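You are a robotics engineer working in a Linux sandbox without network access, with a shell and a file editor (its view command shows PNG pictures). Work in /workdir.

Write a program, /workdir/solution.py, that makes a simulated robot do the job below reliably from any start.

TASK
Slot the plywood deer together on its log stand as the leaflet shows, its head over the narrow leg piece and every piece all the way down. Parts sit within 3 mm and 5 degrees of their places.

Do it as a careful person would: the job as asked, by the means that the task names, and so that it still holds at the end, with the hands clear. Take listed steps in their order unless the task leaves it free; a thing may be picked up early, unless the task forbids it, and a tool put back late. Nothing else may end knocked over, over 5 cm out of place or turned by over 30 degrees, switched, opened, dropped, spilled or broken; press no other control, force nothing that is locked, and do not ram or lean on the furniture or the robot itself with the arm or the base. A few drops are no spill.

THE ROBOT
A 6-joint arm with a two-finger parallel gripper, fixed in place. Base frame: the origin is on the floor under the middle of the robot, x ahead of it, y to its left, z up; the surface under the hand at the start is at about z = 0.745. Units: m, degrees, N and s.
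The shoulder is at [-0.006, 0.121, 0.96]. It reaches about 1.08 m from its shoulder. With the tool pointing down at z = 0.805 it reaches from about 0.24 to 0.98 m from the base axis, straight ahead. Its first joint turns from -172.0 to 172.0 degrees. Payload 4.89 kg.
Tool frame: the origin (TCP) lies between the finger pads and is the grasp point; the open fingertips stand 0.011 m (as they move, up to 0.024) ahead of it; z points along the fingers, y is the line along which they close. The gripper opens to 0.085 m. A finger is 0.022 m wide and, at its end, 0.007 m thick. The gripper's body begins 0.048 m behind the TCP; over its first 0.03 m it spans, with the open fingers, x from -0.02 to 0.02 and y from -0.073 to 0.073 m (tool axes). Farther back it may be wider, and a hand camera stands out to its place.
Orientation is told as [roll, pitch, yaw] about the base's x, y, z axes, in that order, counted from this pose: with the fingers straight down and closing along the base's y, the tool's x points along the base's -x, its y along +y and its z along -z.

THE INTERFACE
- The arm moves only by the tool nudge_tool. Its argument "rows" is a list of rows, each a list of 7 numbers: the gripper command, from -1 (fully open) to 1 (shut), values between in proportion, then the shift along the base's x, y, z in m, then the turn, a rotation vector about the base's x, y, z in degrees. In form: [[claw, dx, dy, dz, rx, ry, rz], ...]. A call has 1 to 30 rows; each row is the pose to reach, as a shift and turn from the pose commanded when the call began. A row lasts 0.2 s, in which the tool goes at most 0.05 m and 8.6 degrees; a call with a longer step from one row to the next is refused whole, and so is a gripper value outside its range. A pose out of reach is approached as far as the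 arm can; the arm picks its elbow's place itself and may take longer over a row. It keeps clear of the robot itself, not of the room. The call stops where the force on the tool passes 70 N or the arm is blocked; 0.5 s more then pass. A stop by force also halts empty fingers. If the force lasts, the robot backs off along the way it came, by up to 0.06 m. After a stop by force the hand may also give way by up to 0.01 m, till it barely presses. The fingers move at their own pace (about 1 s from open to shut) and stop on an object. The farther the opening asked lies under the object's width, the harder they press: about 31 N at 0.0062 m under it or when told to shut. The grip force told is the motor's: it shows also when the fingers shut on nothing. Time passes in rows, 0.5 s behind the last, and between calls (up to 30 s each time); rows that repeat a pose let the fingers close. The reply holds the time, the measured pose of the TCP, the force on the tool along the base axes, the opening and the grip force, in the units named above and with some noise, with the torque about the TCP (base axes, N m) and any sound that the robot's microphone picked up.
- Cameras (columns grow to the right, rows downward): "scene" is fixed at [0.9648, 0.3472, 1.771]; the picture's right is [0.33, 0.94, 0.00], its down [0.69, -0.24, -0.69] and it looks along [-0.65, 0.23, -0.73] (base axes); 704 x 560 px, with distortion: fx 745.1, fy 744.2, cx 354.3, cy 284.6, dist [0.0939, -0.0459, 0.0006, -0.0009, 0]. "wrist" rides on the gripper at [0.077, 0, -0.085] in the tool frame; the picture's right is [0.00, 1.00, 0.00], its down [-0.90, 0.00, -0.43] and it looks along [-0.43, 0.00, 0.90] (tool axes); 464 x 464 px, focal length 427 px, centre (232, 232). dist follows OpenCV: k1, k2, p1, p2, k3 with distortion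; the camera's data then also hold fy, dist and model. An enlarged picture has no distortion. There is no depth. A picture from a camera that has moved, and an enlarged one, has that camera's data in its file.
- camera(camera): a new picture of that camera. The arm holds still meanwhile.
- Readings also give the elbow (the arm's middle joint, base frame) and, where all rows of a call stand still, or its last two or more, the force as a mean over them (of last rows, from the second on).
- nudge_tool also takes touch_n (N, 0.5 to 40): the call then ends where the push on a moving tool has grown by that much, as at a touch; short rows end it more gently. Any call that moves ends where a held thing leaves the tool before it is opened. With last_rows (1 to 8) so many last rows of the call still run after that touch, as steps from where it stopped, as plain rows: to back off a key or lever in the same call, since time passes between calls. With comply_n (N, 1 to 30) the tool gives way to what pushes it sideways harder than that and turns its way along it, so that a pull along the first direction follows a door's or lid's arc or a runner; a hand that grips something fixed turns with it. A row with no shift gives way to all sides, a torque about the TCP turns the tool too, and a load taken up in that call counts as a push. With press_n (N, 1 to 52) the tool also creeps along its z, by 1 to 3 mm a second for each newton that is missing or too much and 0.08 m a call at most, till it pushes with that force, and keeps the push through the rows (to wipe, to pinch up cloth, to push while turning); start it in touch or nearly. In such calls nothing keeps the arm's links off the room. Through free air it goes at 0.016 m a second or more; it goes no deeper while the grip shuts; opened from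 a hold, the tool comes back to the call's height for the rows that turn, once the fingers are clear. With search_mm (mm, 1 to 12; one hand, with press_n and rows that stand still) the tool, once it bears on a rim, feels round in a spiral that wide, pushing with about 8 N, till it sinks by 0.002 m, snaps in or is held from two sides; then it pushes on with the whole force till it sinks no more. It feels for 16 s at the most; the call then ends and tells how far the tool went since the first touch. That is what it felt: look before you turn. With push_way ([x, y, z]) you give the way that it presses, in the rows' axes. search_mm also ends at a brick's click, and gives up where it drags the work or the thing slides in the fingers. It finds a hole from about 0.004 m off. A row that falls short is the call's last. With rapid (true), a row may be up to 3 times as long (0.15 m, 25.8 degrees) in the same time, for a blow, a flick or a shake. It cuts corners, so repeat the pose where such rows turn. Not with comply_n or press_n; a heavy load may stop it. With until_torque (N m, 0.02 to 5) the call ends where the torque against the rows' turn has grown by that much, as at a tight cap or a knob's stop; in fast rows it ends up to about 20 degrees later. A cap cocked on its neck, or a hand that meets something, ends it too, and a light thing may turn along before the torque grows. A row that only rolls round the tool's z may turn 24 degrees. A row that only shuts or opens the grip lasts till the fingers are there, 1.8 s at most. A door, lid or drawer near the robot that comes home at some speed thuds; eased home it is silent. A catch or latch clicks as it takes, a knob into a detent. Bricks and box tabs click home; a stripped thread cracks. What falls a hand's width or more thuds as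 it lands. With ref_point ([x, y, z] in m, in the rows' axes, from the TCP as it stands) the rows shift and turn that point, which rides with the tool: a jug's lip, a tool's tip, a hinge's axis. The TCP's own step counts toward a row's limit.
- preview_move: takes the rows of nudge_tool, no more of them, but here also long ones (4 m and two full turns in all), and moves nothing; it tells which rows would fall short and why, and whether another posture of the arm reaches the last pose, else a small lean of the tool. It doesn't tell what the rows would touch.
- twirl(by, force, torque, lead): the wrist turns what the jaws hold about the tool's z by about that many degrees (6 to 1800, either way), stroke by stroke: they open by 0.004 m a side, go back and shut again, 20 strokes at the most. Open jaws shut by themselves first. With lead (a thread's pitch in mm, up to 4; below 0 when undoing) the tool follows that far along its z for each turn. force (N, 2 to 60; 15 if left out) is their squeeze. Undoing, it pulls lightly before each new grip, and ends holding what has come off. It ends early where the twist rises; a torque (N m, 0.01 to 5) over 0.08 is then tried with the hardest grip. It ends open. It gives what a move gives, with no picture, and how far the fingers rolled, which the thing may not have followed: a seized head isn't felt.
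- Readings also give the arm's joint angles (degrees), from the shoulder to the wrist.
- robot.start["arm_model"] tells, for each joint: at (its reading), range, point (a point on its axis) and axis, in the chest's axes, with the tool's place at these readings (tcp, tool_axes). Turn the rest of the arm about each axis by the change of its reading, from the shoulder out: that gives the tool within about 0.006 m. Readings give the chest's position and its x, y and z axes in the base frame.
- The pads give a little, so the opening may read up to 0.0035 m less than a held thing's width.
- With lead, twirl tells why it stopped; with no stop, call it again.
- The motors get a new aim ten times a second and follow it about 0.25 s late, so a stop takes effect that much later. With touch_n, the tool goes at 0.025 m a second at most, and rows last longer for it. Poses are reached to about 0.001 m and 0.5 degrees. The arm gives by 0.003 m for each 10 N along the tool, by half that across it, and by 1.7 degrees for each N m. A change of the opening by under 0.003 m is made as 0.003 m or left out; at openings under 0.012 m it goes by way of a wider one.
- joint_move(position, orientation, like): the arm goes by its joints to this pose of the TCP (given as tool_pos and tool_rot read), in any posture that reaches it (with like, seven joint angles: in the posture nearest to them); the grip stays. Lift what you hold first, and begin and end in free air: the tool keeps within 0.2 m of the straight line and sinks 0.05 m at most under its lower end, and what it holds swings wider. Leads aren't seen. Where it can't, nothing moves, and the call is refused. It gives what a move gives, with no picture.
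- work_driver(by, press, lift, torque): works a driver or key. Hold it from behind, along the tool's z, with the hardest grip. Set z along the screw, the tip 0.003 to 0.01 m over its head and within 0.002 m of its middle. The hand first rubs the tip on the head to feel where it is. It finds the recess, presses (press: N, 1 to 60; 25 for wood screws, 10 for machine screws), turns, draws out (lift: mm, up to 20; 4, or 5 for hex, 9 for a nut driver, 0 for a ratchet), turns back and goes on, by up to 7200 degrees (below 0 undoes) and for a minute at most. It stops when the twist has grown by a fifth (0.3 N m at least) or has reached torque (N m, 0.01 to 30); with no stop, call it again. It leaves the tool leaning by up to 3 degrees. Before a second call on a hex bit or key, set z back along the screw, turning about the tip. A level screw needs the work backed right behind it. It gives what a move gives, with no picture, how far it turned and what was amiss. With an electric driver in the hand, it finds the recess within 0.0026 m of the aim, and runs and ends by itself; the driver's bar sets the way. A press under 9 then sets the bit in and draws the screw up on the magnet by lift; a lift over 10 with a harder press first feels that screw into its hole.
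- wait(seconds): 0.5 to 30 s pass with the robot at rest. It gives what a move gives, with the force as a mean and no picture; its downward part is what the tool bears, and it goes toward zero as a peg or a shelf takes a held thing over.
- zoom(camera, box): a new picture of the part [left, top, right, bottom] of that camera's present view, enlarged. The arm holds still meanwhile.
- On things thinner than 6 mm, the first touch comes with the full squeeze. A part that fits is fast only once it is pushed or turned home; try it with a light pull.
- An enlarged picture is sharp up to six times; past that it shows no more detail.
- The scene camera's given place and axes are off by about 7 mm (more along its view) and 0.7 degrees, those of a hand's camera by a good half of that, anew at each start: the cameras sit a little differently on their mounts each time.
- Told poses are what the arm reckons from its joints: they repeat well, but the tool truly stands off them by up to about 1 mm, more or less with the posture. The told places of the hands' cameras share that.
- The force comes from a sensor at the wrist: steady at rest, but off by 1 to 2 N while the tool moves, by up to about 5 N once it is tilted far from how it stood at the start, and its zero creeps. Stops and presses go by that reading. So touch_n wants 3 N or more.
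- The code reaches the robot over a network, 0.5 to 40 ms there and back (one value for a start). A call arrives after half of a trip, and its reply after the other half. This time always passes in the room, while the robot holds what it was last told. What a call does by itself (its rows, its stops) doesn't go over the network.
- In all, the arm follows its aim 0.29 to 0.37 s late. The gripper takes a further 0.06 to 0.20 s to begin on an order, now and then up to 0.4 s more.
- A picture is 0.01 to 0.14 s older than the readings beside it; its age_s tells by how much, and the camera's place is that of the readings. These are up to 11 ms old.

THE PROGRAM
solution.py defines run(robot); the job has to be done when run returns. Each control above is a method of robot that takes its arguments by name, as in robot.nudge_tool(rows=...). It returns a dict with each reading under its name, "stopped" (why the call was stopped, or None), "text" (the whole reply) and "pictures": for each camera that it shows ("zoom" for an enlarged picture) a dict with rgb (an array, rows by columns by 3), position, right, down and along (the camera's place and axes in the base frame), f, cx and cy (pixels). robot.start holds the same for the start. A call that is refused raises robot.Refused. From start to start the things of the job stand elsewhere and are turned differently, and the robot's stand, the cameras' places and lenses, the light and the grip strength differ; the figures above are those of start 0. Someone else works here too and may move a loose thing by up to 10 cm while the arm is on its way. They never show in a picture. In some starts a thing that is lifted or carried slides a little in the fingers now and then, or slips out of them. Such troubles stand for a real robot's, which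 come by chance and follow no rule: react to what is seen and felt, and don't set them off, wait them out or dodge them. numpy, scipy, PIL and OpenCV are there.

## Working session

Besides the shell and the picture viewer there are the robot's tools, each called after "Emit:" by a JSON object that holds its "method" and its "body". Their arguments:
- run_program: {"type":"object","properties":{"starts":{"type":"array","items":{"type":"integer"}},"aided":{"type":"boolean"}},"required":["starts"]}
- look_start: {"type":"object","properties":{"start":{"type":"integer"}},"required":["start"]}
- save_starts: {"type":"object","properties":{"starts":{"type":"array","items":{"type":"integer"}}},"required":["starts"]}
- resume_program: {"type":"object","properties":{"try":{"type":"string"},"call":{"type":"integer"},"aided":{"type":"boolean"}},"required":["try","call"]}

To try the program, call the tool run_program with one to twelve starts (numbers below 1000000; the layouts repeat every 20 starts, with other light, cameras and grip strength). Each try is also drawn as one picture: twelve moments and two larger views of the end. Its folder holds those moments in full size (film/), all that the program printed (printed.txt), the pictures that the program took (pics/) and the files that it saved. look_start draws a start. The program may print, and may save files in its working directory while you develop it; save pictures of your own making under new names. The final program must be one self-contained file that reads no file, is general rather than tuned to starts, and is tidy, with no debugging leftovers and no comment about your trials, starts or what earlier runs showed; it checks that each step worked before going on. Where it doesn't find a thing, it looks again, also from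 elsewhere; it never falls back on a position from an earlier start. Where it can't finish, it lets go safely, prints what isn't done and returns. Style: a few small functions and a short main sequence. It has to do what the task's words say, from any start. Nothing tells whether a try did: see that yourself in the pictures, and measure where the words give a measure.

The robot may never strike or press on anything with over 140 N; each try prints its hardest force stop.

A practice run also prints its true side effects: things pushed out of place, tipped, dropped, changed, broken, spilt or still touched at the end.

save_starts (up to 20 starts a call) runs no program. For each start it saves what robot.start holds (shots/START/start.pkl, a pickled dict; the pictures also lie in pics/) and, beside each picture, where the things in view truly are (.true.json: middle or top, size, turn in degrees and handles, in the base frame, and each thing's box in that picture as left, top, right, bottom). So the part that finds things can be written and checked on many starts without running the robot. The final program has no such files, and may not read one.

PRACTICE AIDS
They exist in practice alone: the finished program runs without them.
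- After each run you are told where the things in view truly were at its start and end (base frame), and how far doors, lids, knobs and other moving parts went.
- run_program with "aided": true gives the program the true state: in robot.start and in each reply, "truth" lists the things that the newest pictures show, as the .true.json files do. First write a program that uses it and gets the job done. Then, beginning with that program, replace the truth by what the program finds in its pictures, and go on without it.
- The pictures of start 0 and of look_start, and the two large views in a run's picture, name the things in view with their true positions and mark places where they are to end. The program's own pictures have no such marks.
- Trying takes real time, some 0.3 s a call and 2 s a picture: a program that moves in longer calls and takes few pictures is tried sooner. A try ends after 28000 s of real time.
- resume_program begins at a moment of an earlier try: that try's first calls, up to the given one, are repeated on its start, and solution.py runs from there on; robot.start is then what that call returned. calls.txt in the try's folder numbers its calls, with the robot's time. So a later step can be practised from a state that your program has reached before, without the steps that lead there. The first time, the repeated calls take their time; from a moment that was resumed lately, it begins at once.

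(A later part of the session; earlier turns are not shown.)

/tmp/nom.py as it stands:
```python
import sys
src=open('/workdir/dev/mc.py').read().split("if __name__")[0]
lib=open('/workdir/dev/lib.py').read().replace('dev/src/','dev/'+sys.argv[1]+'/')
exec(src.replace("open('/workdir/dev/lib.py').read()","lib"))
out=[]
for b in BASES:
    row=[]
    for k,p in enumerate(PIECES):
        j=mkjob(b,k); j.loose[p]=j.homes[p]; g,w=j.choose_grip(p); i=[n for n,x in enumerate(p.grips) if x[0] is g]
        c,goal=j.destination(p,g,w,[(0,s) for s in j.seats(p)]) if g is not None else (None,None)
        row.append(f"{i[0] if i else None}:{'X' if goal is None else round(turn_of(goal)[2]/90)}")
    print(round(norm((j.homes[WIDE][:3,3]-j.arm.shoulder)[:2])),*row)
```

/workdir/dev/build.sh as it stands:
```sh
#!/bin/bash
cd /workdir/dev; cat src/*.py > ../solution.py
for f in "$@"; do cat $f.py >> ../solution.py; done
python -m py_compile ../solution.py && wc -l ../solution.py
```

```bash
cd /workdir; cat dev/src/c_arm.py; sed -n 1,300p dev/src/d_job.py
```

```text
# ---------------------------------------------------------------- the arm

class Arm:
    """Moves the tool, keeping track of the pose last commanded and of whether the fingers hold something."""
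    UPPER, FORE, SIDEWAYS, WRIST, HAND = 425, 392, 134, 100, 242

    def __init__(self, robot):
        self.robot, self.claw, self.holding = robot, -1.0, 0
        self.shoulder = 1000 * np.add(robot.start["chest position"], robot.start["arm_model"]["point"][0])
        self.read(robot.start)
        self.commanded = self.tool

    def read(self, reply):
        self.tool = pose(1000 * np.array(reply["tool_pos"]))
        self.tool[:3, :3] = Rotation.from_euler("xyz", reply["tool_rot"], degrees=True).as_matrix() @ DOWN[:3, :3]
        self.gap, self.elbow = round(1000 * reply["finger_gap"]), 1000 * np.array(reply["elbow"])

    def weigh(self):
        """What the tool seems to bear at rest, in N."""
        return -self.robot.wait(seconds=0.6)["mean force"][2]

    def bearing(self, point):
        return np.degrees(np.arctan2(*(point - self.shoulder)[1::-1]))

    def wrist_joints(self, tool):
        """Where the wrist's three joints would stand, from the hand backwards."""
        centre = apply(tool, -self.HAND * Z)
        pan = np.radians(self.bearing(centre)) - np.arcsin(min(self.SIDEWAYS / norm((centre - self.shoulder)[:2]), 1))
        axis = np.array([-np.sin(pan), np.cos(pan), 0])
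        return centre - np.cumsum([0 * Z, self.WRIST * unit(np.cross(tool[:3, 2], axis)), self.SIDEWAYS * axis], 0)

    def reaches(self, tool):
        """Whether the pose is neither too far, too near nor too twisted."""
        last, middle, first = self.wrist_joints(tool) - self.shoulder
        span, twist = norm(first), tool[:3, 0] @ unit(last - middle)
        if not 300 < span < self.UPPER + self.FORE - 5 or twist > 0.965 or tool[2, 2] > -0.5:
            return False
        bend = np.arccos((self.UPPER ** 2 + span ** 2 - self.FORE ** 2) / (2 * self.UPPER * span))
        return np.degrees(np.arcsin(first[2] / span) + bend) < 100

    def bones(self):
        """Points along the arm as it stands, from the hand to the shoulder; the upper arm is set off to one side."""
        joints = self.wrist_joints(self.tool)
        aside = 1.25 * (joints[1] - joints[2])
        chain = [apply(self.tool, -60 * Z), *joints, self.elbow, self.elbow + aside, self.shoulder + aside]
        return np.concatenate([np.linspace(a, b, 12) for a, b in zip(chain, chain[1:])])

    def coordinates(self, tool):
        """Radius, bearing, height, lean and spin: straight lines in these keep the joints in range."""
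        bearing = self.bearing(tool[:3, 3])
        lean = unit(np.cross(tool[:3, 2], Z)) * np.degrees(np.arccos(min(-tool[2, 2], 1)))
        spin = (turn_of(pose(turn=-lean) @ tool @ DOWN)[2] - bearing + 192) % 360 + bearing - 192
        return np.array([norm((tool[:3, 3] - self.shoulder)[:2]), bearing, tool[2, 3], *lean, spin])

    def path(self, start, goal, step):
        """Poses from start to goal, at most about a step apart, that begin and end gently."""
        a, b = self.coordinates(start), self.coordinates(goal)
        length = norm((b - a)[:3] * (1, np.radians(max(a[0], b[0])), 1))
        angle = norm((b - a)[3:6]) + abs(b[6] - a[6])
        count = int(1.6 * max(length / step, angle / min(step / 2, 7.5))) + 1
        frames = []
        for share in (1 - np.cos(np.pi * np.arange(1, count + 1) / count)) / 2:
            radius, bearing, height, *lean, spin = a + share * (b - a)
            at = apply(pose((*self.shoulder[:2], height), bearing * Z), radius * X)
            frames.append(pose(at, lean) @ pose(turn=spin * Z) @ DOWN)
        return frames

    def send(self, frames, **options):
        """Runs one call; gives why it was stopped, if it was."""
        rows = [[self.claw, *(f - self.commanded)[:3, 3] / 1000, *turn_of(f @ inv(self.commanded))] for f in frames]
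        reply = self.robot.nudge_tool(rows=np.array(rows).tolist(), **options)
        self.read(reply)
        # The tool lands a little off each aim, so the reckoning follows its readings only in part.
        error = inv(frames[-1]) @ self.tool
        self.commanded = frames[-1] @ pose(0.3 * error[:3, 3], 0.3 * turn_of(error))
        if reply["stopped"] or "out of reach" in reply["text"]:
            self.commanded = self.tool
        if self.holding and (self.gap < self.holding - 3.5 or "left the tool" in reply["text"]):
            self.holding = 0
            raise Trouble("it slipped out of the fingers")
        return reply["stopped"]

    def move(self, goal, step=40):
        frames = self.path(self.commanded, goal, step) + [goal]
        while frames:
            stretch, frames = frames[:21], frames[21:]
            if self.send(stretch) or not close(self.tool, stretch[-1], 6, 3):
                raise Trouble("the arm did not arrive")

    def unfold(self):
        """Takes the hand out to where it can turn without meeting the robot."""
        outward = (self.tool[:3, 3] - self.shoulder) * (1, 1, 0)
        self.move(pose(unit(outward) * max(0, 500 - norm(outward))) @ self.tool)

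    def swing(self, angle):
        self.move(pose(self.shoulder, angle * Z) @ pose(-self.shoulder) @ self.tool)

    def feel(self, goal):
        """Goes slowly to the goal, past whatever gives way, until something bears the tool."""
        for _ in range(8):
            before, frames = self.tool, self.path(self.commanded, goal, 4)[:29]
            self.send(frames + frames[-1:], touch_n=6)
            if close(self.tool, goal, 2, 2) or close(self.tool, before, 0.5, 2):
                return

    def feel_round(self):
        """Feels round on a rim until the held thing sinks in, and pushes it down."""
        self.send([self.commanded] * 3, press_n=8, search_mm=2, push_way=[0, 0, -1])
        self.commanded = self.tool

    def jaws(self, opening):
        self.claw, self.holding = 1 - 2 * min(opening / FULL_OPENING, 1), 0
        self.send([self.commanded] * 6)


# ---------------------------------------------------------------- the job

SURE, SEEN, POOR = 0.55, 0.4, 0.28  # shares of a model's edges that the pictures bear out
ON_BOARD, FREE = (4, 4, 0.5, 0.01, 0.01, 3), (4, 4, 3, 4, 4, 4)  # slacks for a fit
HEADROOM, CLEARANCE, BEHIND = 88, 14, 40
YAWS = (90, -90, 0, 180, 60, -60, 120, -120, 30, -30, 150, -150)
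MOST_STEPS = 30


def resting(piece, turn, spot):
    """The piece turned like that, its middle over the spot and its lowest corner level with it."""
    frame = pose(spot) @ turn @ pose(-piece.middle)
    return raised(frame, spot[2] - lowest([(piece, frame)]))


def sits(piece, frame, seats):
    """Whether the piece is all the way down in one of the seats."""
    return any(close(frame @ pose(piece.middle), seat @ pose(piece.middle), 2.2, 3) for seat in seats)


def all_turns(piece):
    """Every way in which the piece can be turned, to about 15 degrees."""
    for roll in range(0 if piece.crosswise else -90, 91, 15):
        yaws = np.linspace(0, 360, int(24 * np.cos(np.radians(roll))) + 1, endpoint=False)
        for yaw, pitch in product(yaws, range(0, 360, 15)):
            yield pose(turn=yaw * Z) @ pose(turn=roll * X) @ pose(turn=pitch * Y)


def resting_turns(piece):
    """Ways to set a piece down, with ranks: upright, flat with its top to the robot, on a side edge, upside down."""
    def standing(*pitches):
        return [pose(turn=yaw * Z) @ pose(turn=pitch * Y) for yaw, pitch in product(YAWS, pitches)]
    flat = [pose(turn=(yaw - roll) * Z) @ pose(turn=roll * X) for roll, yaw in product((90, -90), (0, 30, -30))]
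    return [(1, standing(0)), (4, flat), (2, standing(90, -90)), (3, standing(180))][:4 if piece.crosswise else 2]


class Job:
    def __init__(self, robot):
        self.robot, self.arm = robot, Arm(robot)
        self.cameras = {name: View(picture) for name, picture in robot.start["pictures"].items()}
        self.lens = inv(self.arm.tool) @ self.cameras["wrist"].camera
        self.mount = ORIGIN  # how the hand's camera truly sits, from where it is told to
        self.board = self.stand = None
        self.floor = BOARD_TOP
        self.fixtures = []   # the leaflet and the holders
        self.loose = {}      # piece: its frame
        self.fitted = []     # the pieces that are in their seats
        self.homes = {}      # piece: its frame in its holder
        self.last_seen = {}  # piece: its frame when it was last seen or let go
        self.held = []       # the piece in the hand, with its frame in the tool's
        self.tare = 0        # what the hand seemed to bear when it was last free
        self.missed = []     # tool poses at which a grip failed

    # what stands where

    def deer(self, *new):
        return [LOG] + [(piece, piece.seats[0]) for piece in [*self.fitted, *new]]

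    def seats(self, piece):
        return [self.stand @ seat for seat in piece.seats]

    def things(self, but=None):
        deer = [] if self.stand is None else carried(self.stand, self.deer())
        return [solid for solid in [*self.fixtures, *self.loose.items(), *deer] if solid[0] is not but]

    def known(self):
        """Everything whose edges are to be expected in a picture."""
        return self.things() + carried(self.board, [BOARD, LABEL])

    def on_board(self, points, inset):
        return np.all(np.abs(apply(inv(self.board), points)[..., :2]) < BOARD_SIZE / 2 - inset, -1)

    def room(self, spot, points):
        """How far the things stay from the spot; the taller they are, the nearer they count."""
        return np.min(norm((points - spot)[:, :2], axis=1) - 0.5 * (points[:, 2] - self.floor))

    def free(self, tool, solids, points, margin, height=0):
        """Whether the arm reaches the pose with these solids clear of the points, and that high over the ground."""
        if not self.arm.reaches(tool):
            return False
        corners, joints = apply(tool, hull_of(solids)), self.arm.wrist_joints(tool)[1:]
        if np.any(corners[:, 2] < self.floor - BOARD_THICK * ~self.on_board(corners, -PAD) + max(height, margin)):
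            return False
        near = points[np.all((points > corners.min(0) - 2 * margin) & (points < corners.max(0) + 2 * margin), 1)]
        return not clashes(carried(tool, solids), near, margin) and norm(points - joints[:, None], axis=2).min() > 75

    def travel(self, goal):
        """Goes up, across and down by the lowest free way; tells whether there was one."""
        arm, points, solids = self.arm, cloud_of(self.things()), hand(self.arm.gap) + self.held
        height = HEADROOM if norm((goal - arm.tool)[:2, 3]) > 30 else 0
        if not self.free(goal, solids, points, 2):
            return False
        for up, down in sorted(product((0, 20, 40, 60, 80, 105, 130, 160, 200), repeat=2), key=sum):
            start, end = raised(arm.tool, up), raised(goal, down)
            if (all(self.free(f, solids, points, 8, height) for f in (start, end))
                    and all(self.free(f, solids, points, 8, height) for f in arm.path(start, end, 25))
                    and all(self.free(f, solids, points, 2) for f in arm.path(end, goal, 20))):
                for frame in compress((start, end, goal), (up, True, down)):
                    arm.move(frame, 30 if self.held else 40)
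                return True
        return False

    # looking

    def snap(self, camera, target, radius):
        """An enlarged picture round the target."""
        wide, tool, solids = self.cameras[camera], self.arm.tool, hand(self.arm.gap)
        if camera == "wrist":
            wide.camera, solids = tool @ self.lens @ self.mount, solids[:7]
        half = np.clip(radius * wide.scale(target), wide.size.min() / 12, wide.size.min() / 2)
        middle = np.clip(wide.project(target), half, wide.size - half)
        reply = self.robot.zoom(camera=camera, box=np.rint([*middle - half, *middle + half]).astype(int).tolist())
        view = View(reply["pictures"]["zoom"], carried(tool, solids + self.held))
        if camera == "wrist":
            view.camera = view.camera @ self.mount
        return view

    def open_wide(self):
        """Takes the empty fingers out of the middle of the picture, where there is room."""
        arm, points = self.arm, cloud_of(self.things())
        if not self.held and arm.gap < FULL_OPENING - 3 and self.free(arm.tool, hand(FULL_OPENING), points, 10):
            arm.jaws(FULL_OPENING)

    def look(self, target, turn, distance, radius, lean=15):
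        """A picture of the target from the hand, seen from the robot's side turned by about that angle."""
        for back, swing, tilt in product((0, 60), (0, 25, -25, 60, -60, 120), (lean, 0, 30, -15)):
            tool = pose(turn=(self.arm.bearing(target) + turn + swing) * Z) @ pose(turn=-tilt * Y) @ DOWN
            tool[:3, 3] = target - apply(tool @ self.lens, (distance + back) * Z)
            if self.travel(tool):
                self.open_wide()
                return self.snap("wrist", target, radius)
        raise Trouble("there is no place to look from")

    def look_round(self, target, distance, radius, turns=(-32, 32), lean=15):
        """A picture from each of the turns, beginning at the end that is nearer to how the hand stands."""
        spin = self.arm.coordinates(self.arm.tool)[6] - self.arm.bearing(target)
        order = 1 if abs(turns[0] - spin) < abs(turns[-1] - spin) else -1
        return [self.look(target, turn, distance, radius, lean) for turn in turns[::order]][::order]

    def spots(self, *first):
        """Where to look for something: these places first, then all over the board."""
        tiles = [(-215, 0), (215, 0), (0, 0), *product((-290, -100, 100, 290), (90, -110))]
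        return [np.array([*spot[:2], self.floor]) for spot in [*first, *apply(self.board, np.insert(tiles, 2, 0, 1))]]

    def shifts(self, spot, reach, step, heights=(0,)):
        """Shifts from the spot that stay on this side of the leaflet, whose drawings look like the kit."""
        shifts = grid(spread(reach, step), spread(reach, step), heights)
        return shifts[apply(inv(self.board), spot + shifts)[:, 1] < BOARD_SIZE[1] / 2 + 15]

    def find_board(self):
        """Finds the board with the fixed camera, the arm swung aside if need be; gives where the stand seems to be."""
        for swing in (-30, 60, -30):
            view = View(self.robot.camera(camera="scene")["pictures"]["scene"])
            self.board, blob = spot_board(view, self.arm.shoulder, view.clear_of(self.arm.bones(), 65))
            if self.board is not None:
                return blob
            self.arm.swing(swing)
        raise Lost("no sign of the kit's board")

    def find_stand(self, near):
        """Finds the stand with whatever is fitted to it, the way round that it was; gives the close picture."""
        heading = 0 if self.stand is None else turn_of(self.stand)[2]
        slack = ON_BOARD if self.homes else (4, 4, 8, 0.01, 0.01, 3)
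        for spot in self.spots(near):
            views = [self.look(spot + 20 * Z, 0, 360, 200, lean=0)]
            frames = [pose(spot, (heading + yaw) * Z) for yaw in spread(88, 8)]
            frame, share = locate(self.deer(), frames, self.shifts(spot, 140, 4), views, 4, slack)
            if share > SEEN:
                views = [self.look(apply(frame, 26 * Z), 0, 260, 100 if self.fitted else 75, lean=0)]
                frame, share = locate(self.deer(), [frame], grid(spread(12, 2), spread(12, 2), [0]), views, 5, slack)
                if share > SURE:
                    self.stand = frame
                    return views
        raise (Lost if self.homes else Trouble)("no sign of the stand")

    def calibrate(self, views):
        """Finds how the hand's camera truly sits, and the stand with it, from pictures taken all round."""
        slack, mount_slack, reaches = (6, 6, 4, 0.01, 0.01, 3), (4, 4, 4, 0.5, 0.5, 0.5), (8, 5, 3, 1.5, 0.8, 0.4)
        for turn, lean in ((35, 10), (85, 0), (-35, 15), (-85, -12)):
            views.append(self.look(apply(self.stand, 26 * Z), turn, 220, 60, lean))
            told = views[0].camera
            stand, share = fit([LOG], self.stand, slack, views, (), reaches, mount_slack)
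            if share < SEEN:
                raise Trouble("the pictures of the stand do not agree")
            self.stand, self.mount = stand, self.mount @ inv(told) @ views[0].camera
        self.floor = self.stand[2, 3]

    def watch_deer(self, *new):
        """Measures where the stand is now; gives the pictures, and whether they show it."""
        views = self.look_round(apply(self.stand, (42 + 12 * len(self.fitted)) * Z), 280, 110)
        frames = [self.stand @ pose(turn=yaw * Z) for yaw in spread(12, 4)]
        parts, shifts = self.deer(*new), grid(spread(30, 3), spread(30, 3), [0])
        guesses = [self.stand] + search(parts, frames, shifts, views, 3, count=2)
        stand, share = best_fit(parts, guesses, (3, 3, 0.1, 0.01, 0.01, 2), views)
        if share > POOR:
            self.stand = stand
        return views, share > POOR

    def note(self, piece, frame, views):
        """Measures the piece near that frame; notes and tells whether the pictures bear it out."""
        holder = [] if self.homes else [(piece.holder, frame)]
        frame, share = fit([(piece, ORIGIN)], frame, FREE, views, self.things() + holder, (6, 3, 1.5, 0.8, 0.4))
        if share > SURE:
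            self.loose[piece] = frame
        return share > SURE

    def inspect(self, piece, frame):
        return self.note(piece, frame, self.look_round(apply(frame, piece.middle), 240, piece.size / 2 + 15))

    def find_upright(self, piece, spot, views):
        frames = [resting(piece, pose(turn=yaw * Z), spot) for yaw in range(0, 180 if piece.crosswise else 360, 10)]
        frame, share = locate([(piece, ORIGIN)], frames, self.shifts(spot, 150, 5), views, 5, FREE, self.things())
        return share > POOR and self.inspect(piece, frame)

    def odds(self, piece, points, views):
        """How likely it is that a piece lies round each of the points."""
        strays = [view.strays(self.known(), points, piece.size / 4) for view in views]
        return np.exp(np.log(np.add(strays, 0.004)).mean(0))

    def find_fallen(self, piece, spot):
        """Finds what is out of place near the spot, looks at that closely, and tries the piece on it in every way."""
        step, turns = piece.size / 25 + 2, (-75, 0, 75)
        points = spot + self.shifts(spot, 170, step, np.arange(-5, 175, step))
        odds = self.odds(piece, points, self.look_round(spot + 20 * Z, 380, 220, turns, lean=0))
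        odds *= np.exp(-(norm((points - spot)[:, :2], axis=1) / 200) ** 2)
        for _ in range(2):
            if odds.max() < 0.012:
                break
            target = points[odds.argmax()]
            near = norm(points - target, axis=1) < piece.size / 2 + 45
            views = self.look_round(target, 280, piece.size / 2 + 50, turns, lean=0)
            shifts = points[near][np.argsort(-odds[near] * self.odds(piece, points[near], views))[:800]] - target
            frames = [pose(target) @ turn @ pose(-piece.middle) for turn in all_turns(piece)]
            frame, share = locate([(piece, ORIGIN)], frames, shifts, views, step, FREE, self.known(), count=30)
            if self.note(piece, frame, views) or share > SEEN and self.inspect(piece, frame):
                return True
            odds[near] = 0
        return False

    def find_again(self, piece):
        """Looks where the piece was let go or would have dropped into, then round that place, then further afield."""
        frame = self.last_seen[piece]
        if norm((frame - self.stand)[:2, 3]) < 130:
            self.watch_deer()
        places = [place for place in [*self.seats(piece), self.homes[piece]]
                  if close(raised(place, (frame - place)[2, 3]), frame, 20, 60)]
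        if lowest([(piece, frame)]) < self.floor + 30:
            places.append(frame)
        if any(self.inspect(piece, place) for place in places):
            return
        if not any(self.find_fallen(piece, spot) for spot in self.spots(apply(frame, piece.middle))):
            raise Lost(f"no sign of the {piece.name}")

    def survey(self):
        """Looks over the board until it has seen all the pieces standing; gives the wide pictures."""
        missing, taken = PIECES, []
        for spot in self.spots():
            views = self.look_round(spot + 20 * Z, 380, 220)
            missing = [piece for piece in missing if not self.find_upright(piece, spot, views)]
            taken += views
            if not missing:
                break
        return taken

    def measure_board(self, views):
        frames = [self.board @ pose(turn=yaw * Z) for yaw in spread(4, 2)]
        shifts = grid(spread(60, 6), spread(48, 6), [0]) @ self.board[:3, :3].T
        board, share = locate([BOARD], frames, shifts, views, 6, ON_BOARD, carried(self.stand, [LOG]), count=3)
        if share > POOR:
            self.board = board

    def take_stock(self):
        """Finds the board, the stand and the pieces."""
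        blob = self.find_board()
        self.stand, self.fixtures, self.loose = None, carried(self.board, [LEAFLET]), {}
        self.arm.unfold()
        views = self.find_stand(blob)
        self.stand = read_slots(views[0], self.stand)
        self.calibrate(views)
        self.measure_board(self.survey())
        self.fixtures = carried(self.board, [LEAFLET]) + [(piece.holder, frame) for piece, frame in self.loose.items()]
        self.homes = {piece: self.loose.get(piece, raised(self.board, 50)) for piece in PIECES}
        self.last_seen = dict(self.homes)

    # planning

    def rests(self, piece):
        """Free places on the board to set the piece down, as (rank, frame)."""
        points, spots = cloud_of(self.things(piece)), apply(self.board, grid(spread(300, 50), spread(100, 50), [0]))
        room = np.array([norm(points[:, :2] - spot[:2], axis=1).min() for spot in spots]) - piece.size / 2
        stretch = np.abs(norm(spots - self.arm.shoulder, axis=1) - 680)
        spots = spots[np.argsort(0.02 * stretch - np.minimum(room, 25))[:8]]
        return [(rank, resting(piece, pose(turn=self.arm.bearing(spot) * Z) @ turn, (*spot[:2], self.floor)))
                for rank, turns in resting_turns(piece) for spot, turn in product(spots, turns)]

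    def fresh(self, tool):
        return not any(close(tool, tried, 4, 8) for tried in self.missed)

    def clear_above(self, tool, solids, points):
        top = max(32, self.floor + HEADROOM + 70 - tool[2, 3])
```

```bash
cd /workdir; sed -n 300,620p dev/src/d_job.py
```

```text
        top = max(32, self.floor + HEADROOM + 70 - tool[2, 3])
        return all(self.free(raised(tool, up), solids, points, 2.5) for up in np.linspace(top, 0, 7))

    def open_to(self, tool, opening, points):
        """Whether the hand can come down behind this pose, and go on to it along its fingers."""
        solids = hand(min(opening, FULL_OPENING))
        return (all(self.free(tool @ pose(-back * Z), solids, points, 0.3) for back in (0, 15, 30))
                and self.clear_above(tool @ pose(-BEHIND * Z), solids, points))

    def usable(self, tool, width, points):
        """Whether the hand can take or leave a thing of that width at this pose."""
        return self.open_to(tool, width + CLEARANCE, points) and self.clear_above(raised(tool, 8), hand(width), points)

    def covered(self, piece):
        """Whether the piece would meet something if it were lifted."""
        own, points = cloud_of([(piece, self.loose[piece])]), cloud_of(self.things(piece))
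        above = points[points[:, 2] > own[:, 2].max() + 25]
        return KDTree(own[:, :2]).query(above[:, :2])[0].min() < 3

    def destination(self, piece, grip, width, goals):
        """The best of the (rank, frame) goals that this grip serves, as (cost, frame); seats have rank 0."""
        points, served = cloud_of(self.things(piece)), []
        for rank, goal in goals:
            if served and rank:
                break
            tool = goal @ grip
            if (self.usable(tool, width, points) and not (rank and clashes([(piece, goal)], points, 8))
                    and (rank < 4 or any(self.usable(goal @ lift, wide, points) for lift, wide in piece.lifts))):
                away = self.stand[:3, 0] + unit((tool[:3, 3] - self.arm.shoulder) * (1, 1, 0))
                served.append((100 * rank + 10 * tool[2, 2] + 0.1 * tool[:3, 0] @ away, goal))
        return min(served, key=lambda way: way[0], default=(np.inf, None))

    def choose_grip(self, piece):
        """A grip and its width: one that serves the seat if there is one, else one that serves a better rest."""
        frame, points = self.loose[piece], cloud_of(self.things(piece))
        grips = [(grip, width) for grip, width in piece.grips
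                 if self.fresh(frame @ grip) and self.usable(frame @ grip, width, points)
                 and self.open_to(frame @ grip, width + CLEARANCE, apply(frame, piece.cloud))]
        for goals in ([(0, seat) for seat in self.seats(piece)], self.rests(piece)):
            costs = [self.destination(piece, grip, width, goals)[0] + (20 if width > 6 else 0) for grip, width in grips]
            if min(costs, default=np.inf) < np.inf:
                return grips[np.argmin(costs + 0.01 * np.arange(len(costs)))]
        return None, None

    def ways_out(self, rim, points):
        """Shifts along the board that keep a piece's rim off the other things, the roomiest ending first."""
        tree, middle, ways = KDTree(points), rim.mean(0), []
        for heading, length in product(range(0, 360, 15), (20, 45, 70)):
            way = apply(pose(turn=heading * Z), length * X)
            swept = np.concatenate([rim + d * unit(way) + up * Z for d in range(8, length + 5, 5) for up in (0, 3)])
            if tree.query(swept, distance_upper_bound=2)[0].min() > 2 and self.on_board(middle + way, 25):
                ways.append(way)
        return sorted(ways, key=lambda way: -self.room(middle + way, points))

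    def shoves(self, piece, points):
        """Pushes with shut fingers on the piece's rim, as (the tool's first pose, its shift), the best first."""
        frame, own = self.loose[piece], cloud_of([(piece, self.loose[piece])])
        rim, inward = apply(frame, piece.rim[::5]), np.cross(piece.ways[::5], Y) @ frame[:3, :3].T
        for way in self.ways_out(rim, points):
            ahead, heading = unit(way), np.degrees(np.arctan2(way[1], way[0]))
            aside = np.abs((rim - rim.mean(0)) @ np.cross(Z, ahead)) + 100 * (inward @ ahead < 0.4)
            spots = rim[np.argsort(aside)[:np.sum(aside < piece.size / 4)]]
            for lean, spot, yaw in product((0, 25, -25, 50), spots, YAWS):
                turn = pose(turn=(heading + yaw) * Z) @ pose(turn=-lean * Y) @ DOWN
                tool = pose(spot + (PAD * abs(np.sin(np.radians(lean))) - 0.5) * Z) @ turn @ pose(-fingertip(0) * Z)
                starts = (pose(-back * ahead) @ tool for back in range(10, 30, 3))
                start = next((s for s in starts if not clashes(carried(s, hand(0)[:5]), own, 2)), None)
                if start is not None:
                    yield start, way + 3 * ahead

    def choose_shove(self, piece):
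        others, points = cloud_of(self.things(piece)), cloud_of(self.things())
        for start, way in self.shoves(piece, others):
            stroke = (pose(share * way) @ start for share in np.linspace(1, 0, 8))
            if (all(self.free(tool, hand(0), others, 1) for tool in stroke) and self.fresh(start)
                    and self.open_to(start, 0, points) and self.open_to(pose(way) @ start, 0, others)):
                return start, way
        return None

    # picking up

    def approach(self, tool, opening, back):
        """Brings the hand to that far behind a pose, which counts as tried until the try has worked."""
        self.arm.jaws(opening)
        self.missed.append(tool)
        if not self.travel(tool @ pose(-back * Z)):
            raise Trouble("there is no free way to it")

    def shove(self, piece, start, way):
        """Pushes a piece that is hemmed in out into the open."""
        arm = self.arm
        self.approach(start, 0, BEHIND)
        del self.loose[piece]
        arm.feel(start)
        arm.feel(pose(way) @ arm.tool)
        self.last_seen[piece] = pose((arm.tool - start)[:3, 3]) @ self.last_seen[piece]
        arm.move(pose(-2 * unit(way)) @ arm.tool @ pose(-BEHIND * Z), 15)

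    def last_look(self, piece, frame):
        """The frame of a piece that the hand hovers over, once a new picture shows that it is still there."""
        spot = pose(apply(frame, piece.middle))
        view, parts = self.snap("wrist", spot[:3, 3], piece.size / 2 + 10), carried(inv(spot), [(piece, frame)])
        now, share = fit(parts, spot, (1, 1, 0.1, 0.2, 0.2, 1), [view], self.things(), (2, 1, 0.5))
        if share < SEEN or not close(now, spot, 2.5, 3):
            raise Trouble("it is no longer where it was")
        return now @ inv(spot) @ frame

    def pick(self, piece, grip, width):
        """Comes to the piece along the fingers and shuts them on it."""
        arm, frame = self.arm, self.loose[piece]
        back = max(30, np.max(-apply(inv(grip), piece.hull)[:, 2]) + 34) if width == 6 else BEHIND
        self.approach(frame @ grip, width + CLEARANCE, back)
        self.tare = arm.weigh()
        frame = self.last_look(piece, self.loose.pop(piece))
        arm.move(frame @ grip @ pose(-(back - 8) * Z))
        arm.feel(frame @ grip)
        if not close(arm.tool, frame @ grip, 2, 3):
            raise Trouble("the fingers met something")
        arm.jaws(0)
        if not width - 3.5 < arm.gap < width + 2:
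            raise Trouble("the fingers did not close on it")
        offset = (inv(arm.tool) @ frame - inv(grip))[:3, 3] * (1, 0, 1)  # the pads centre it along y
        arm.holding, self.held = arm.gap, [(piece, pose(offset) @ inv(grip))]
        self.missed.pop()

    # putting in

    def lift(self, piece):
        """Lifts the held piece clear; if it is askew in its slots it is first turned upright, without going deeper."""
        arm, hold = self.arm, self.held[0][1]
        for seat in self.seats(piece):
            if close(arm.tool @ hold, seat, piece.lap + 2, 30):
                rise = np.max(apply(inv(seat) @ arm.tool @ hold, piece.hull)[:, 2] - piece.hull[:, 2])
                arm.feel(raised(seat, rise) @ inv(hold))
        arm.move(raised(arm.tool, 16 if lowest(carried(arm.tool, self.held)) < self.floor + 5 else piece.lap + 4), 5)
        if arm.weigh() > self.tare + 2.4:
            raise Trouble("it is wedged in something")

    def side_view(self, target):
        """A picture from the fixed camera, its place corrected by the deer that it shows; none if that is hidden."""
        view, slack = self.snap("scene", (target + apply(self.stand, 26 * Z)) / 2, 100), (10, 10, 10, 0.7, 0.7, 0.7)
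        guesses = search(self.deer(), [self.stand], grid(spread(45, 3), spread(45, 3), [0]), [view], 3, 4, view.blocks)
        seen, share = best_fit(self.deer(), guesses, slack, [view])
        view.camera = self.stand @ inv(seen) @ view.camera
        return [view] if share > SURE else []

    def fit_hold(self, views):
        """Measures the held piece, which may have slid between the pads; tells whether the pictures show it."""
        tool, things = self.arm.tool, self.things()
        pads, (roll, yaw) = tool @ pose(12 * Z), (0.3, 0.6) if self.arm.holding < 8 else (2, 2)
        parts, guesses = carried(inv(pads) @ tool, self.held), [pads @ pose(y * Y) for y in (0, -1.5, 1.5)]
        kept, kept_share = best_fit(parts, guesses, (0.3, 0.4, 0.3, roll, 0.2, yaw), views, things, (1.5, 0.8, 0.5))
        # The hand's camera sees the piece edge-on, so alone it is trusted only with small slides.
        turn, aside, out, lead = (60, 20, 37, 0.06) if len(views) > 1 else (27, 6, 21, 0.25)
        frames = [kept @ pose(turn=angle * Y) for angle in spread(turn, 3)]
        shifts = grid(spread(aside, 2), [0], np.arange(-2, out, 2)) @ pads[:3, :3].T
        guesses = search(parts, frames, shifts, views, 2, others=views[0].blocks)
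        slid, share = best_fit(parts, guesses, (3, 0.3, 3, roll, 4, yaw), views, things, (2, 1, 0.5))
        if max(share, kept_share) < POOR:
            return False
        self.held = carried(inv(tool) @ (slid if share > kept_share + lead else kept), parts)
        return True

    def measure_hold(self, to_seat):
        """Measures the deer and the held piece, from the hand and, if the arm is not in the way, from the side."""
        piece, hold = self.held[0]
        foot = apply(self.arm.tool @ hold, piece.middle * (1, 1, 0.3))
        views = [self.snap("wrist", foot, piece.size / 3 + 45)]
        stand, share = fit(self.deer(), self.stand, (2, 2, 0.1, 0.01, 0.01, 1), views)
        if to_seat and share > SEEN:
            self.stand = stand
            views += self.side_view(foot)
        for view in views:
            view.blocks.pop()  # the held piece, which is now the one to be measured
        if not (self.fit_hold(views) or self.fit_hold(views[:1])):
            raise Trouble("it no longer sits well in the fingers")
        if to_seat and share <= SEEN:
            self.find_stand(self.stand[:3, 3])

    def aim(self, to_seat):
        """Where the held piece is to go, whether that is its seat, and the tool's pose there."""
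        piece, hold = self.held[0]
        seats = [(0, seat) for seat in self.seats(piece) if to_seat]
        cost, goal = self.destination(piece, inv(hold), self.arm.holding, seats + self.rests(piece))
        if goal is None:
            raise Trouble("there is nowhere to put it")
        return goal, bool(cost < 50), goal @ inv(hold)

    def hover(self, tool, to_seat, gap):
        """Carries the held piece to that gap over where it begins to enter its slots, or over its rest."""
        goal = raised(tool, gap + (self.held[0][0].lap if to_seat else 0))
        if close(goal, self.arm.tool, 22, 15):
            self.arm.move(goal, 7)
        elif not self.travel(goal):
            raise Trouble("there is no free way to carry it")

    def line_up(self, to_seat):
        """Brings the piece over its goal, and corrects until a new measurement agrees."""
        goal, to_seat, tool = self.aim(to_seat)
        for _ in range(4):
            self.hover(tool, to_seat, 28)
            self.measure_hold(to_seat)
            before, (goal, to_seat, tool) = tool, self.aim(to_seat)
            if close(before, tool, 2, 2):
                break
        return goal, to_seat, tool

    def slot_in(self, seat, tool):
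        """Lowers the held piece into its slots, feeling round if it catches; tells whether it went down."""
        arm = self.arm
        self.tare = arm.weigh()
        arm.feel(raised(tool, -1))
        if (arm.tool - tool)[2, 3] > 1.5:
            arm.feel_round()
        if (arm.tool - tool)[2, 3] > 3:
            self.measure_hold(to_seat=True)
        return close(arm.tool @ self.held[0][1], seat, 5, 4)

    def put(self, piece):
        """Brings the held piece into its seat, or onto the board to grip it anew; tells whether it is the seat."""
        for wish in (True, True, True, False):
            goal, to_seat, tool = self.line_up(to_seat=wish)
            self.hover(tool, to_seat, 12)
            if not to_seat:
                break
            if self.slot_in(goal, tool):
                return True
            self.lift(piece)
        self.arm.feel(raised(tool, -4))
        return False

    def let_go(self):
        """Opens the fingers a little and draws them back."""
        arm = self.arm
        for piece, hold in self.held:
            self.last_seen[piece] = arm.tool @ hold
        self.held = []
        arm.jaws(arm.gap + CLEARANCE)
        if arm.reaches(arm.tool @ pose(-55 * Z)):
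            arm.move(arm.tool @ pose(-55 * Z), 15)

    def free_hand(self):
        """After a trouble: lowers what the hand still holds until something bears it, and lets go."""
        arm = self.arm
        with suppress(Trouble):
            if arm.holding:
                arm.feel(raised(arm.tool, self.floor - lowest(carried(arm.tool, self.held))))
        with suppress(Trouble):
            self.let_go()

    def check(self, new):
        """Measures the deer with the new piece in it; what is not in its seat does not count as fitted."""
        views, there = self.watch_deer(new)
        if not there:
            self.find_stand(self.stand[:3, 3])
            views, _ = self.watch_deer(new)
        self.fitted.append(new)
        for piece in list(self.fitted):
            seats = self.seats(piece)
            guesses = [seats[0], raised(seats[0], 4), self.last_seen[piece]]
            frame, share = best_fit([(piece, ORIGIN)], guesses, [2] * 6, views, self.things(piece), (2, 1, 0.5))
            self.last_seen[piece] = frame
            if share < SEEN or not sits(piece, frame, seats):
                self.fitted.remove(piece)

    # the sequence

    def todo(self):
        return [piece for piece in PIECES if piece not in self.fitted]

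    def fit_in(self, piece):
        """Brings the piece into its seat, or at least to where it can be gripped better."""
        if piece not in self.loose:
            self.find_again(piece)
        frame = self.last_seen[piece] = self.loose[piece]
        if sits(piece, frame, self.seats(piece)):
            del self.loose[piece]
            self.fitted.append(piece)
            return
        grip, width = self.choose_grip(piece)
        if (grip is None or self.covered(piece)) and (push := self.choose_shove(piece)):
            self.shove(piece, *push)
            return
        if grip is None:
            raise Lost(f"there is no way to get at the {piece.name}")
        self.pick(piece, grip, width)
        self.lift(piece)
        seated = self.put(piece)
        self.let_go()
        if seated:
            self.check(piece)

    def step(self):
        """Does the next thing; a trouble leaves the hand free for another go."""
        try:
            if self.homes:
                self.fit_in(self.todo()[0])
            else:
                self.take_stock()
        except (Trouble, self.robot.Refused) as trouble:
            print(f"{self.todo()[0].name}: {trouble}")
            self.free_hand()


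def run(robot):
    job = Job(robot)
    try:
        for _ in range(MOST_STEPS):
            job.step()
            if not job.todo():
                return
    except Lost as lost:
        print(lost)
        job.free_hand()
    print("Not fitted:", ", ".join(piece.name for piece in job.todo()))
```

```bash
cd /workdir; dev/build.sh; awk 'length>120' solution.py | wc -l; python -m pyflakes solution.py 2>&1 | head; ls /tmp/nom.py && timeout 500 python /tmp/nom.py src 2>&1 | tail -25
```

```text
1228 ../solution.py
0
python3.13: No module named pyflakes
/tmp/nom.py
855 0:1 0:1 0:0 0:1 0:1
872 0:1 0:1 0:0 0:1 0:1
829 0:1 0:1 0:0 0:1 0:1
854 0:1 0:1 0:0 0:1 0:1
855 0:1 0:1 0:0 0:1 0:1
829 0:1 0:1 0:0 0:1 0:1
851 0:1 0:1 0:0 0:1 0:1
830 0:1 0:1 0:0 0:1 0:1
917 0:1 2:1 0:0 0:1 0:1
883 0:1 0:1 0:0 0:1 0:1
830 0:1 0:1 0:0 0:1 0:1
872 0:1 0:1 0:0 0:1 0:1
898 0:1 0:1 0:0 0:1 0:1
828 0:1 0:1 0:0 0:1 0:1
828 0:1 0:1 0:0 0:1 0:1
854 0:1 0:1 0:0 0:1 0:1
829 0:1 0:1 0:0 0:1 0:1
917 0:1 2:1 0:0 0:1 0:1
828 0:1 0:1 0:0 0:1 0:1
855 0:1 0:1 0:0 0:1 0:1
829 0:1 0:1 0:0 0:1 0:1
```

Emit:
{"method": "run_program", "body": {"starts": [320,321,322,323,324,325,326,327,328,329,330,331]}}

```text
start 320: the program ran to its end; ended at 358 s after 168 calls; force stops 0; side effects: none; picture: runs/046_start320/film.png
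truly, at the start (base frame, m): narrow leg piece middle [0.03, 0.665, 0.793], turned 0.0 degrees; wide leg piece middle [0.37, 0.77, 0.793], turned 0.0 degrees; deer body middle [0.0, 0.77, 0.791], turned 0.0 degrees; antler piece middle [0.435, 0.665, 0.784], turned 0.0 degrees; deer tail middle [0.34, 0.645, 0.773], turned 0.0 degrees; deer kit board middle [0.2, 0.695, 0.754], turned 0.0 degrees; slotted log stand middle [0.2, 0.729, 0.767], turned 0.0 degrees
truly, at the end (base frame, m): narrow leg piece middle [0.234, 0.73, 0.805], turned 90.0 degrees; wide leg piece middle [0.166, 0.73, 0.805], turned -90.0 degrees; deer body middle [0.215, 0.73, 0.849], turned 0.0 degrees; antler piece middle [0.257, 0.73, 0.895], turned 90.0 degrees; deer tail middle [0.148, 0.73, 0.845], turned 89.0 degrees; slotted log stand middle [0.2, 0.729, 0.767], turned 0.0 degrees; deer kit board middle [0.2, 0.695, 0.754], turned 0.0 degrees; deer leaflet middle [0.2, 0.985, 0.878], turned 0.0 degrees

start 321: the program ran to its end; ended at 354 s after 171 calls; force stops 0; side effects: none; picture: runs/046_start321/film.png
truly, at the start (base frame, m): narrow leg piece middle [0.13, 0.665, 0.793], turned 0.0 degrees; wide leg piece middle [0.47, 0.77, 0.793], turned 0.0 degrees; deer body middle [0.1, 0.77, 0.791], turned 0.0 degrees; antler piece middle [0.535, 0.665, 0.784], turned 0.0 degrees; deer tail middle [0.44, 0.645, 0.773], turned 0.0 degrees; deer kit board middle [0.3, 0.695, 0.754], turned 0.0 degrees; slotted log stand middle [0.3, 0.729, 0.767], turned 0.0 degrees
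truly, at the end (base frame, m): narrow leg piece middle [0.334, 0.73, 0.805], turned -90.0 degrees; wide leg piece middle [0.266, 0.73, 0.805], turned 90.0 degrees; deer body middle [0.314, 0.73, 0.849], turned 0.0 degrees; antler piece middle [0.357, 0.73, 0.895], turned -90.0 degrees; deer tail middle [0.248, 0.729, 0.844], turned -90.0 degrees; slotted log stand middle [0.3, 0.729, 0.767], turned 0.0 degrees; deer kit board middle [0.3, 0.695, 0.754], turned 0.0 degrees; deer leaflet middle [0.377, 0.984, 0.878], turned 2.0 degrees

start 322: the program ran to its end; ended at 347 s after 168 calls; force stops 0; side effects: none; picture: runs/046_start322/film.png
truly, at the start (base frame, m): narrow leg piece middle [0.03, 0.715, 0.793], turned 0.0 degrees; wide leg piece middle [0.37, 0.82, 0.793], turned 0.0 degrees; deer body middle [0.0, 0.82, 0.791], turned 0.0 degrees; antler piece middle [0.435, 0.715, 0.784], turned 0.0 degrees; deer tail middle [0.34, 0.695, 0.773], turned 0.0 degrees
truly, at the end (base frame, m): narrow leg piece middle [0.234, 0.78, 0.805], turned 90.0 degrees; wide leg piece middle [0.166, 0.78, 0.805], turned 90.0 degrees; deer body middle [0.214, 0.78, 0.849], turned 0.0 degrees; antler piece middle [0.257, 0.78, 0.895], turned 90.0 degrees; deer tail middle [0.148, 0.781, 0.845], turned 90.0 degrees; slotted log stand middle [0.2, 0.779, 0.767], turned 0.0 degrees; deer kit board middle [0.2, 0.745, 0.754], turned 0.0 degrees; deer leaflet middle [0.2, 1.035, 0.878], turned 0.0 degrees

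start 323: the program ran to its end; ended at 345 s after 169 calls; force stops 0; side effects: none; picture: runs/046_start323/film.png
truly, at the start (base frame, m): narrow leg piece middle [0.18, 0.665, 0.793], turned 0.0 degrees; wide leg piece middle [0.52, 0.77, 0.793], turned 0.0 degrees; deer body middle [0.15, 0.77, 0.791], turned 0.0 degrees; antler piece middle [0.585, 0.665, 0.784], turned 0.0 degrees; deer tail middle [0.49, 0.645, 0.773], turned 0.0 degrees; deer kit board middle [0.35, 0.695, 0.754], turned 0.0 degrees; slotted log stand middle [0.35, 0.729, 0.767], turned 0.0 degrees
truly, at the end (base frame, m): narrow leg piece middle [0.384, 0.731, 0.805], turned 90.0 degrees; wide leg piece middle [0.316, 0.731, 0.805], turned 90.0 degrees; deer body middle [0.365, 0.731, 0.849], turned 0.0 degrees; antler piece middle [0.407, 0.731, 0.895], turned 90.0 degrees; deer tail middle [0.298, 0.731, 0.844], turned 90.0 degrees; slotted log stand middle [0.35, 0.73, 0.767], turned 0.0 degrees; deer kit board middle [0.35, 0.695, 0.754], turned 0.0 degrees; deer leaflet middle [0.359, 0.996, 0.878], turned 0.0 degrees

start 324: the program ran to its end; ended at 354 s after 169 calls; force stops 0; side effects: none; picture: runs/046_start324/film.png
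truly, at the start (base frame, m): narrow leg piece middle [0.03, 0.615, 0.793], turned 0.0 degrees; wide leg piece middle [0.37, 0.72, 0.793], turned 0.0 degrees; deer body middle [0.0, 0.72, 0.791], turned 0.0 degrees; antler piece middle [0.435, 0.615, 0.784], turned 0.0 degrees; deer tail middle [0.34, 0.595, 0.773], turned 0.0 degrees; slotted log stand middle [0.2, 0.679, 0.767], turned 0.0 degrees; deer kit board middle [0.2, 0.645, 0.754], turned 0.0 degrees
truly, at the end (base frame, m): narrow leg piece middle [0.234, 0.68, 0.805], turned -90.0 degrees; wide leg piece middle [0.166, 0.68, 0.805], turned -90.0 degrees; deer body middle [0.214, 0.68, 0.849], turned 0.0 degrees; antler piece middle [0.257, 0.68, 0.895], turned 90.0 degrees; deer tail middle [0.148, 0.68, 0.845], turned -90.0 degrees; slotted log stand middle [0.2, 0.679, 0.767], turned 0.0 degrees; deer kit board middle [0.2, 0.645, 0.754], turned 0.0 degrees; deer leaflet middle [0.179, 0.942, 0.878], turned 1.0 degrees

start 325: the program ran to its end; ended at 371 s after 183 calls; force stops 0; side effects: none; picture: runs/046_start325/film.png
truly, at the start (base frame, m): narrow leg piece middle [0.13, 0.665, 0.793], turned 0.0 degrees; wide leg piece middle [0.47, 0.77, 0.793], turned 0.0 degrees; deer body middle [0.1, 0.77, 0.791], turned 0.0 degrees; antler piece middle [0.535, 0.665, 0.784], turned 0.0 degrees; deer tail middle [0.44, 0.645, 0.773], turned 0.0 degrees
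truly, at the end (base frame, m): narrow leg piece middle [0.307, 0.724, 0.805], turned -92.0 degrees; wide leg piece middle [0.239, 0.727, 0.805], turned 88.0 degrees; deer body middle [0.287, 0.725, 0.849], turned -2.0 degrees; antler piece middle [0.33, 0.723, 0.895], turned 88.0 degrees; deer tail middle [0.221, 0.727, 0.845], turned 88.0 degrees; slotted log stand middle [0.273, 0.725, 0.767], turned -2.0 degrees; deer kit board middle [0.3, 0.695, 0.754], turned 0.0 degrees; deer leaflet middle [0.369, 0.991, 0.878], turned 1.0 degrees

start 326: the program ran to its end; ended at 370 s after 174 calls; force stops 0; side effects: none; picture: runs/046_start326/film.png
truly, at the start (base frame, m): narrow leg piece middle [0.03, 0.665, 0.793], turned 0.0 degrees; wide leg piece middle [0.37, 0.77, 0.793], turned 0.0 degrees; deer body middle [0.0, 0.77, 0.791], turned 0.0 degrees; antler piece middle [0.435, 0.665, 0.784], turned 0.0 degrees; deer tail middle [0.34, 0.645, 0.773], turned 0.0 degrees
truly, at the end (base frame, m): narrow leg piece middle [0.235, 0.731, 0.805], turned -90.0 degrees; wide leg piece middle [0.167, 0.732, 0.805], turned -90.0 degrees; deer body middle [0.215, 0.731, 0.849], turned 0.0 degrees; antler piece middle [0.257, 0.731, 0.895], turned 90.0 degrees; deer tail middle [0.148, 0.731, 0.844], turned -90.0 degrees; slotted log stand middle [0.201, 0.73, 0.767], turned 0.0 degrees; deer kit board middle [0.2, 0.695, 0.754], turned 0.0 degrees; deer leaflet middle [0.21, 0.987, 0.878], turned 0.0 degrees

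start 327: the program ran to its end; ended at 356 s after 174 calls; force stops 0; side effects: none; picture: runs/046_start327/film.png
truly, at the start (base frame, m): narrow leg piece middle [0.18, 0.615, 0.793], turned 0.0 degrees; wide leg piece middle [0.52, 0.72, 0.793], turned 0.0 degrees; deer body middle [0.15, 0.72, 0.791], turned 0.0 degrees; antler piece middle [0.585, 0.615, 0.784], turned 0.0 degrees; deer tail middle [0.49, 0.595, 0.773], turned 0.0 degrees
truly, at the end (base frame, m): narrow leg piece middle [0.384, 0.68, 0.805], turned 90.0 degrees; wide leg piece middle [0.316, 0.68, 0.805], turned -90.0 degrees; deer body middle [0.365, 0.68, 0.849], turned 0.0 degrees; antler piece middle [0.407, 0.68, 0.895], turned -90.0 degrees; deer tail middle [0.298, 0.68, 0.844], turned 90.0 degrees; slotted log stand middle [0.35, 0.679, 0.767], turned 0.0 degrees; deer kit board middle [0.35, 0.645, 0.754], turned 0.0 degrees; deer leaflet middle [0.288, 0.941, 0.878], turned -1.0 degrees

start 328: the program ran to its end; ended at 350 s after 167 calls; force stops 0; side effects: none; picture: runs/046_start328/film.png
truly, at the start (base frame, m): narrow leg piece middle [0.13, 0.615, 0.793], turned 0.0 degrees; wide leg piece middle [0.47, 0.72, 0.793], turned 0.0 degrees; deer body middle [0.1, 0.72, 0.791], turned 0.0 degrees; antler piece middle [0.535, 0.615, 0.784], turned 0.0 degrees; deer tail middle [0.44, 0.595, 0.773], turned 0.0 degrees; deer kit board middle [0.3, 0.645, 0.754], turned 0.0 degrees; slotted log stand middle [0.3, 0.679, 0.767], turned 0.0 degrees
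truly, at the end (base frame, m): narrow leg piece middle [0.334, 0.679, 0.805], turned 90.0 degrees; wide leg piece middle [0.266, 0.68, 0.805], turned -90.0 degrees; deer body middle [0.315, 0.679, 0.849], turned 0.0 degrees; antler piece middle [0.357, 0.679, 0.895], turned -91.0 degrees; deer tail middle [0.249, 0.68, 0.844], turned 90.0 degrees; slotted log stand middle [0.3, 0.679, 0.767], turned 0.0 degrees; deer kit board middle [0.3, 0.645, 0.754], turned 0.0 degrees; deer leaflet middle [0.3, 0.939, 0.878], turned 2.0 degrees

start 329: the program ran to its end; ended at 340 s after 167 calls; force stops 0; side effects: none; picture: runs/046_start329/film.png
truly, at the start (base frame, m): narrow leg piece middle [0.23, 0.615, 0.793], turned 0.0 degrees; wide leg piece middle [0.57, 0.72, 0.793], turned 0.0 degrees; deer body middle [0.2, 0.72, 0.791], turned 0.0 degrees; antler piece middle [0.635, 0.615, 0.784], turned 0.0 degrees; deer tail middle [0.54, 0.595, 0.773], turned 0.0 degrees; deer kit board middle [0.4, 0.645, 0.754], turned 0.0 degrees; slotted log stand middle [0.4, 0.679, 0.767], turned 0.0 degrees
truly, at the end (base frame, m): narrow leg piece middle [0.434, 0.679, 0.805], turned -90.0 degrees; wide leg piece middle [0.366, 0.68, 0.805], turned 90.0 degrees; deer body middle [0.415, 0.68, 0.849], turned -1.0 degrees; antler piece middle [0.457, 0.679, 0.895], turned -91.0 degrees; deer tail middle [0.348, 0.681, 0.844], turned 90.0 degrees; slotted log stand middle [0.4, 0.679, 0.767], turned 0.0 degrees; deer kit board middle [0.4, 0.645, 0.754], turned 0.0 degrees; deer leaflet middle [0.397, 0.936, 0.878], turned 0.0 degrees

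start 330: the program ran to its end; ended at 367 s after 173 calls; force stops 0; side effects: none; picture: runs/046_start330/film.png
truly, at the start (base frame, m): narrow leg piece middle [0.13, 0.615, 0.793], turned 0.0 degrees; wide leg piece middle [0.47, 0.72, 0.793], turned 0.0 degrees; deer body middle [0.1, 0.72, 0.791], turned 0.0 degrees; antler piece middle [0.535, 0.615, 0.784], turned 0.0 degrees; deer tail middle [0.44, 0.595, 0.773], turned 0.0 degrees
truly, at the end (base frame, m): narrow leg piece middle [0.334, 0.681, 0.805], turned 90.0 degrees; wide leg piece middle [0.266, 0.681, 0.805], turned -90.0 degrees; deer body middle [0.315, 0.681, 0.849], turned 1.0 degrees; antler piece middle [0.358, 0.682, 0.895], turned 90.0 degrees; deer tail middle [0.249, 0.681, 0.844], turned -91.0 degrees; slotted log stand middle [0.3, 0.68, 0.767], turned 0.0 degrees; deer kit board middle [0.3, 0.645, 0.754], turned 0.0 degrees; deer leaflet middle [0.309, 0.937, 0.878], turned 3.0 degrees

start 331: the program ran to its end; ended at 354 s after 170 calls; force stops 0; side effects: none; picture: runs/046_start331/film.png
truly, at the start (base frame, m): narrow leg piece middle [0.18, 0.615, 0.793], turned 0.0 degrees; wide leg piece middle [0.52, 0.72, 0.793], turned 0.0 degrees; deer body middle [0.15, 0.72, 0.791], turned 0.0 degrees; antler piece middle [0.585, 0.615, 0.784], turned 0.0 degrees; deer tail middle [0.49, 0.595, 0.773], turned 0.0 degrees; slotted log stand middle [0.35, 0.679, 0.767], turned 0.0 degrees; deer kit board middle [0.35, 0.645, 0.754], turned 0.0 degrees
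truly, at the end (base frame, m): narrow leg piece middle [0.384, 0.68, 0.805], turned -89.0 degrees; wide leg piece middle [0.316, 0.68, 0.805], turned 91.0 degrees; deer body middle [0.365, 0.68, 0.849], turned 1.0 degrees; antler piece middle [0.407, 0.681, 0.895], turned 91.0 degrees; deer tail middle [0.298, 0.679, 0.845], turned 92.0 degrees; slotted log stand middle [0.35, 0.679, 0.767], turned 1.0 degrees; deer kit board middle [0.35, 0.645, 0.754], turned 0.0 degrees; deer leaflet middle [0.376, 0.934, 0.878], turned 2.0 degrees
```

```bash
cd /workdir; cp solution.py dev/final_plain_v2.py; cp -r dev/src dev/src_bak6; for d in runs/046_*; do echo "== $d: $(cat $d/printed.txt | tr '\n' '|')"; done; ls runs/046_start325; grep -n "" runs/046_start325/calls.txt | sed -n 1,60p | cut -c1-160
```

```text
== runs/046_start320: 
== runs/046_start321: 
== runs/046_start322: 
== runs/046_start323: 
== runs/046_start324: 
== runs/046_start325: 
== runs/046_start326: 
== runs/046_start327: 
== runs/046_start328: 
== runs/046_start329: 
== runs/046_start330: 
== runs/046_start331: 
calls.txt
film
film.png
pics
printed.txt
solution.py
1:1 0.0 s camera
2:2 2.4 s nudge_tool
3:3 6.9 s nudge_tool
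4:4 6.9 s zoom
5:5 8.9 s nudge_tool
6:6 8.9 s zoom
7:7 12.1 s nudge_tool
8:8 12.2 s zoom
9:9 15.7 s nudge_tool
10:10 15.8 s zoom
11:11 20.7 s nudge_tool
12:12 23.2 s nudge_tool
13:13 23.2 s zoom
14:14 27.4 s nudge_tool
15:15 27.5 s zoom
16:16 32.5 s nudge_tool
17:17 32.5 s zoom
18:18 37.0 s nudge_tool
19:19 37.0 s zoom
20:20 39.8 s nudge_tool
21:21 39.8 s zoom
22:22 44.4 s nudge_tool
23:23 44.4 s zoom
24:24 48.4 s nudge_tool
25:25 48.5 s zoom
26:26 53.0 s nudge_tool
27:27 53.0 s zoom
28:28 59.4 s nudge_tool
29:29 59.4 s zoom
30:30 63.9 s nudge_tool
31:31 64.0 s zoom
32:32 66.9 s nudge_tool
33:33 66.9 s zoom
34:34 71.4 s nudge_tool
35:35 71.4 s zoom
36:36 74.3 s nudge_tool
37:37 74.3 s zoom
38:38 78.9 s nudge_tool
39:39 78.9 s zoom
40:40 81.4 s nudge_tool
41:41 81.5 s zoom
42:42 86.0 s nudge_tool
43:43 86.0 s zoom
44:44 92.2 s nudge_tool
45:45 97.1 s nudge_tool
46:46 98.4 s nudge_tool
47:47 99.5 s wait
48:48 99.6 s zoom
49:49 100.7 s nudge_tool
50:50 105.2 s nudge_tool
51:51 107.6 s nudge_tool
52:52 109.7 s nudge_tool
53:53 110.9 s wait
54:54 112.8 s nudge_tool
55:55 117.7 s nudge_tool
56:56 119.2 s nudge_tool
57:57 119.2 s zoom
58:58 119.3 s zoom
59:59 122.4 s nudge_tool
60:60 123.5 s wait
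```

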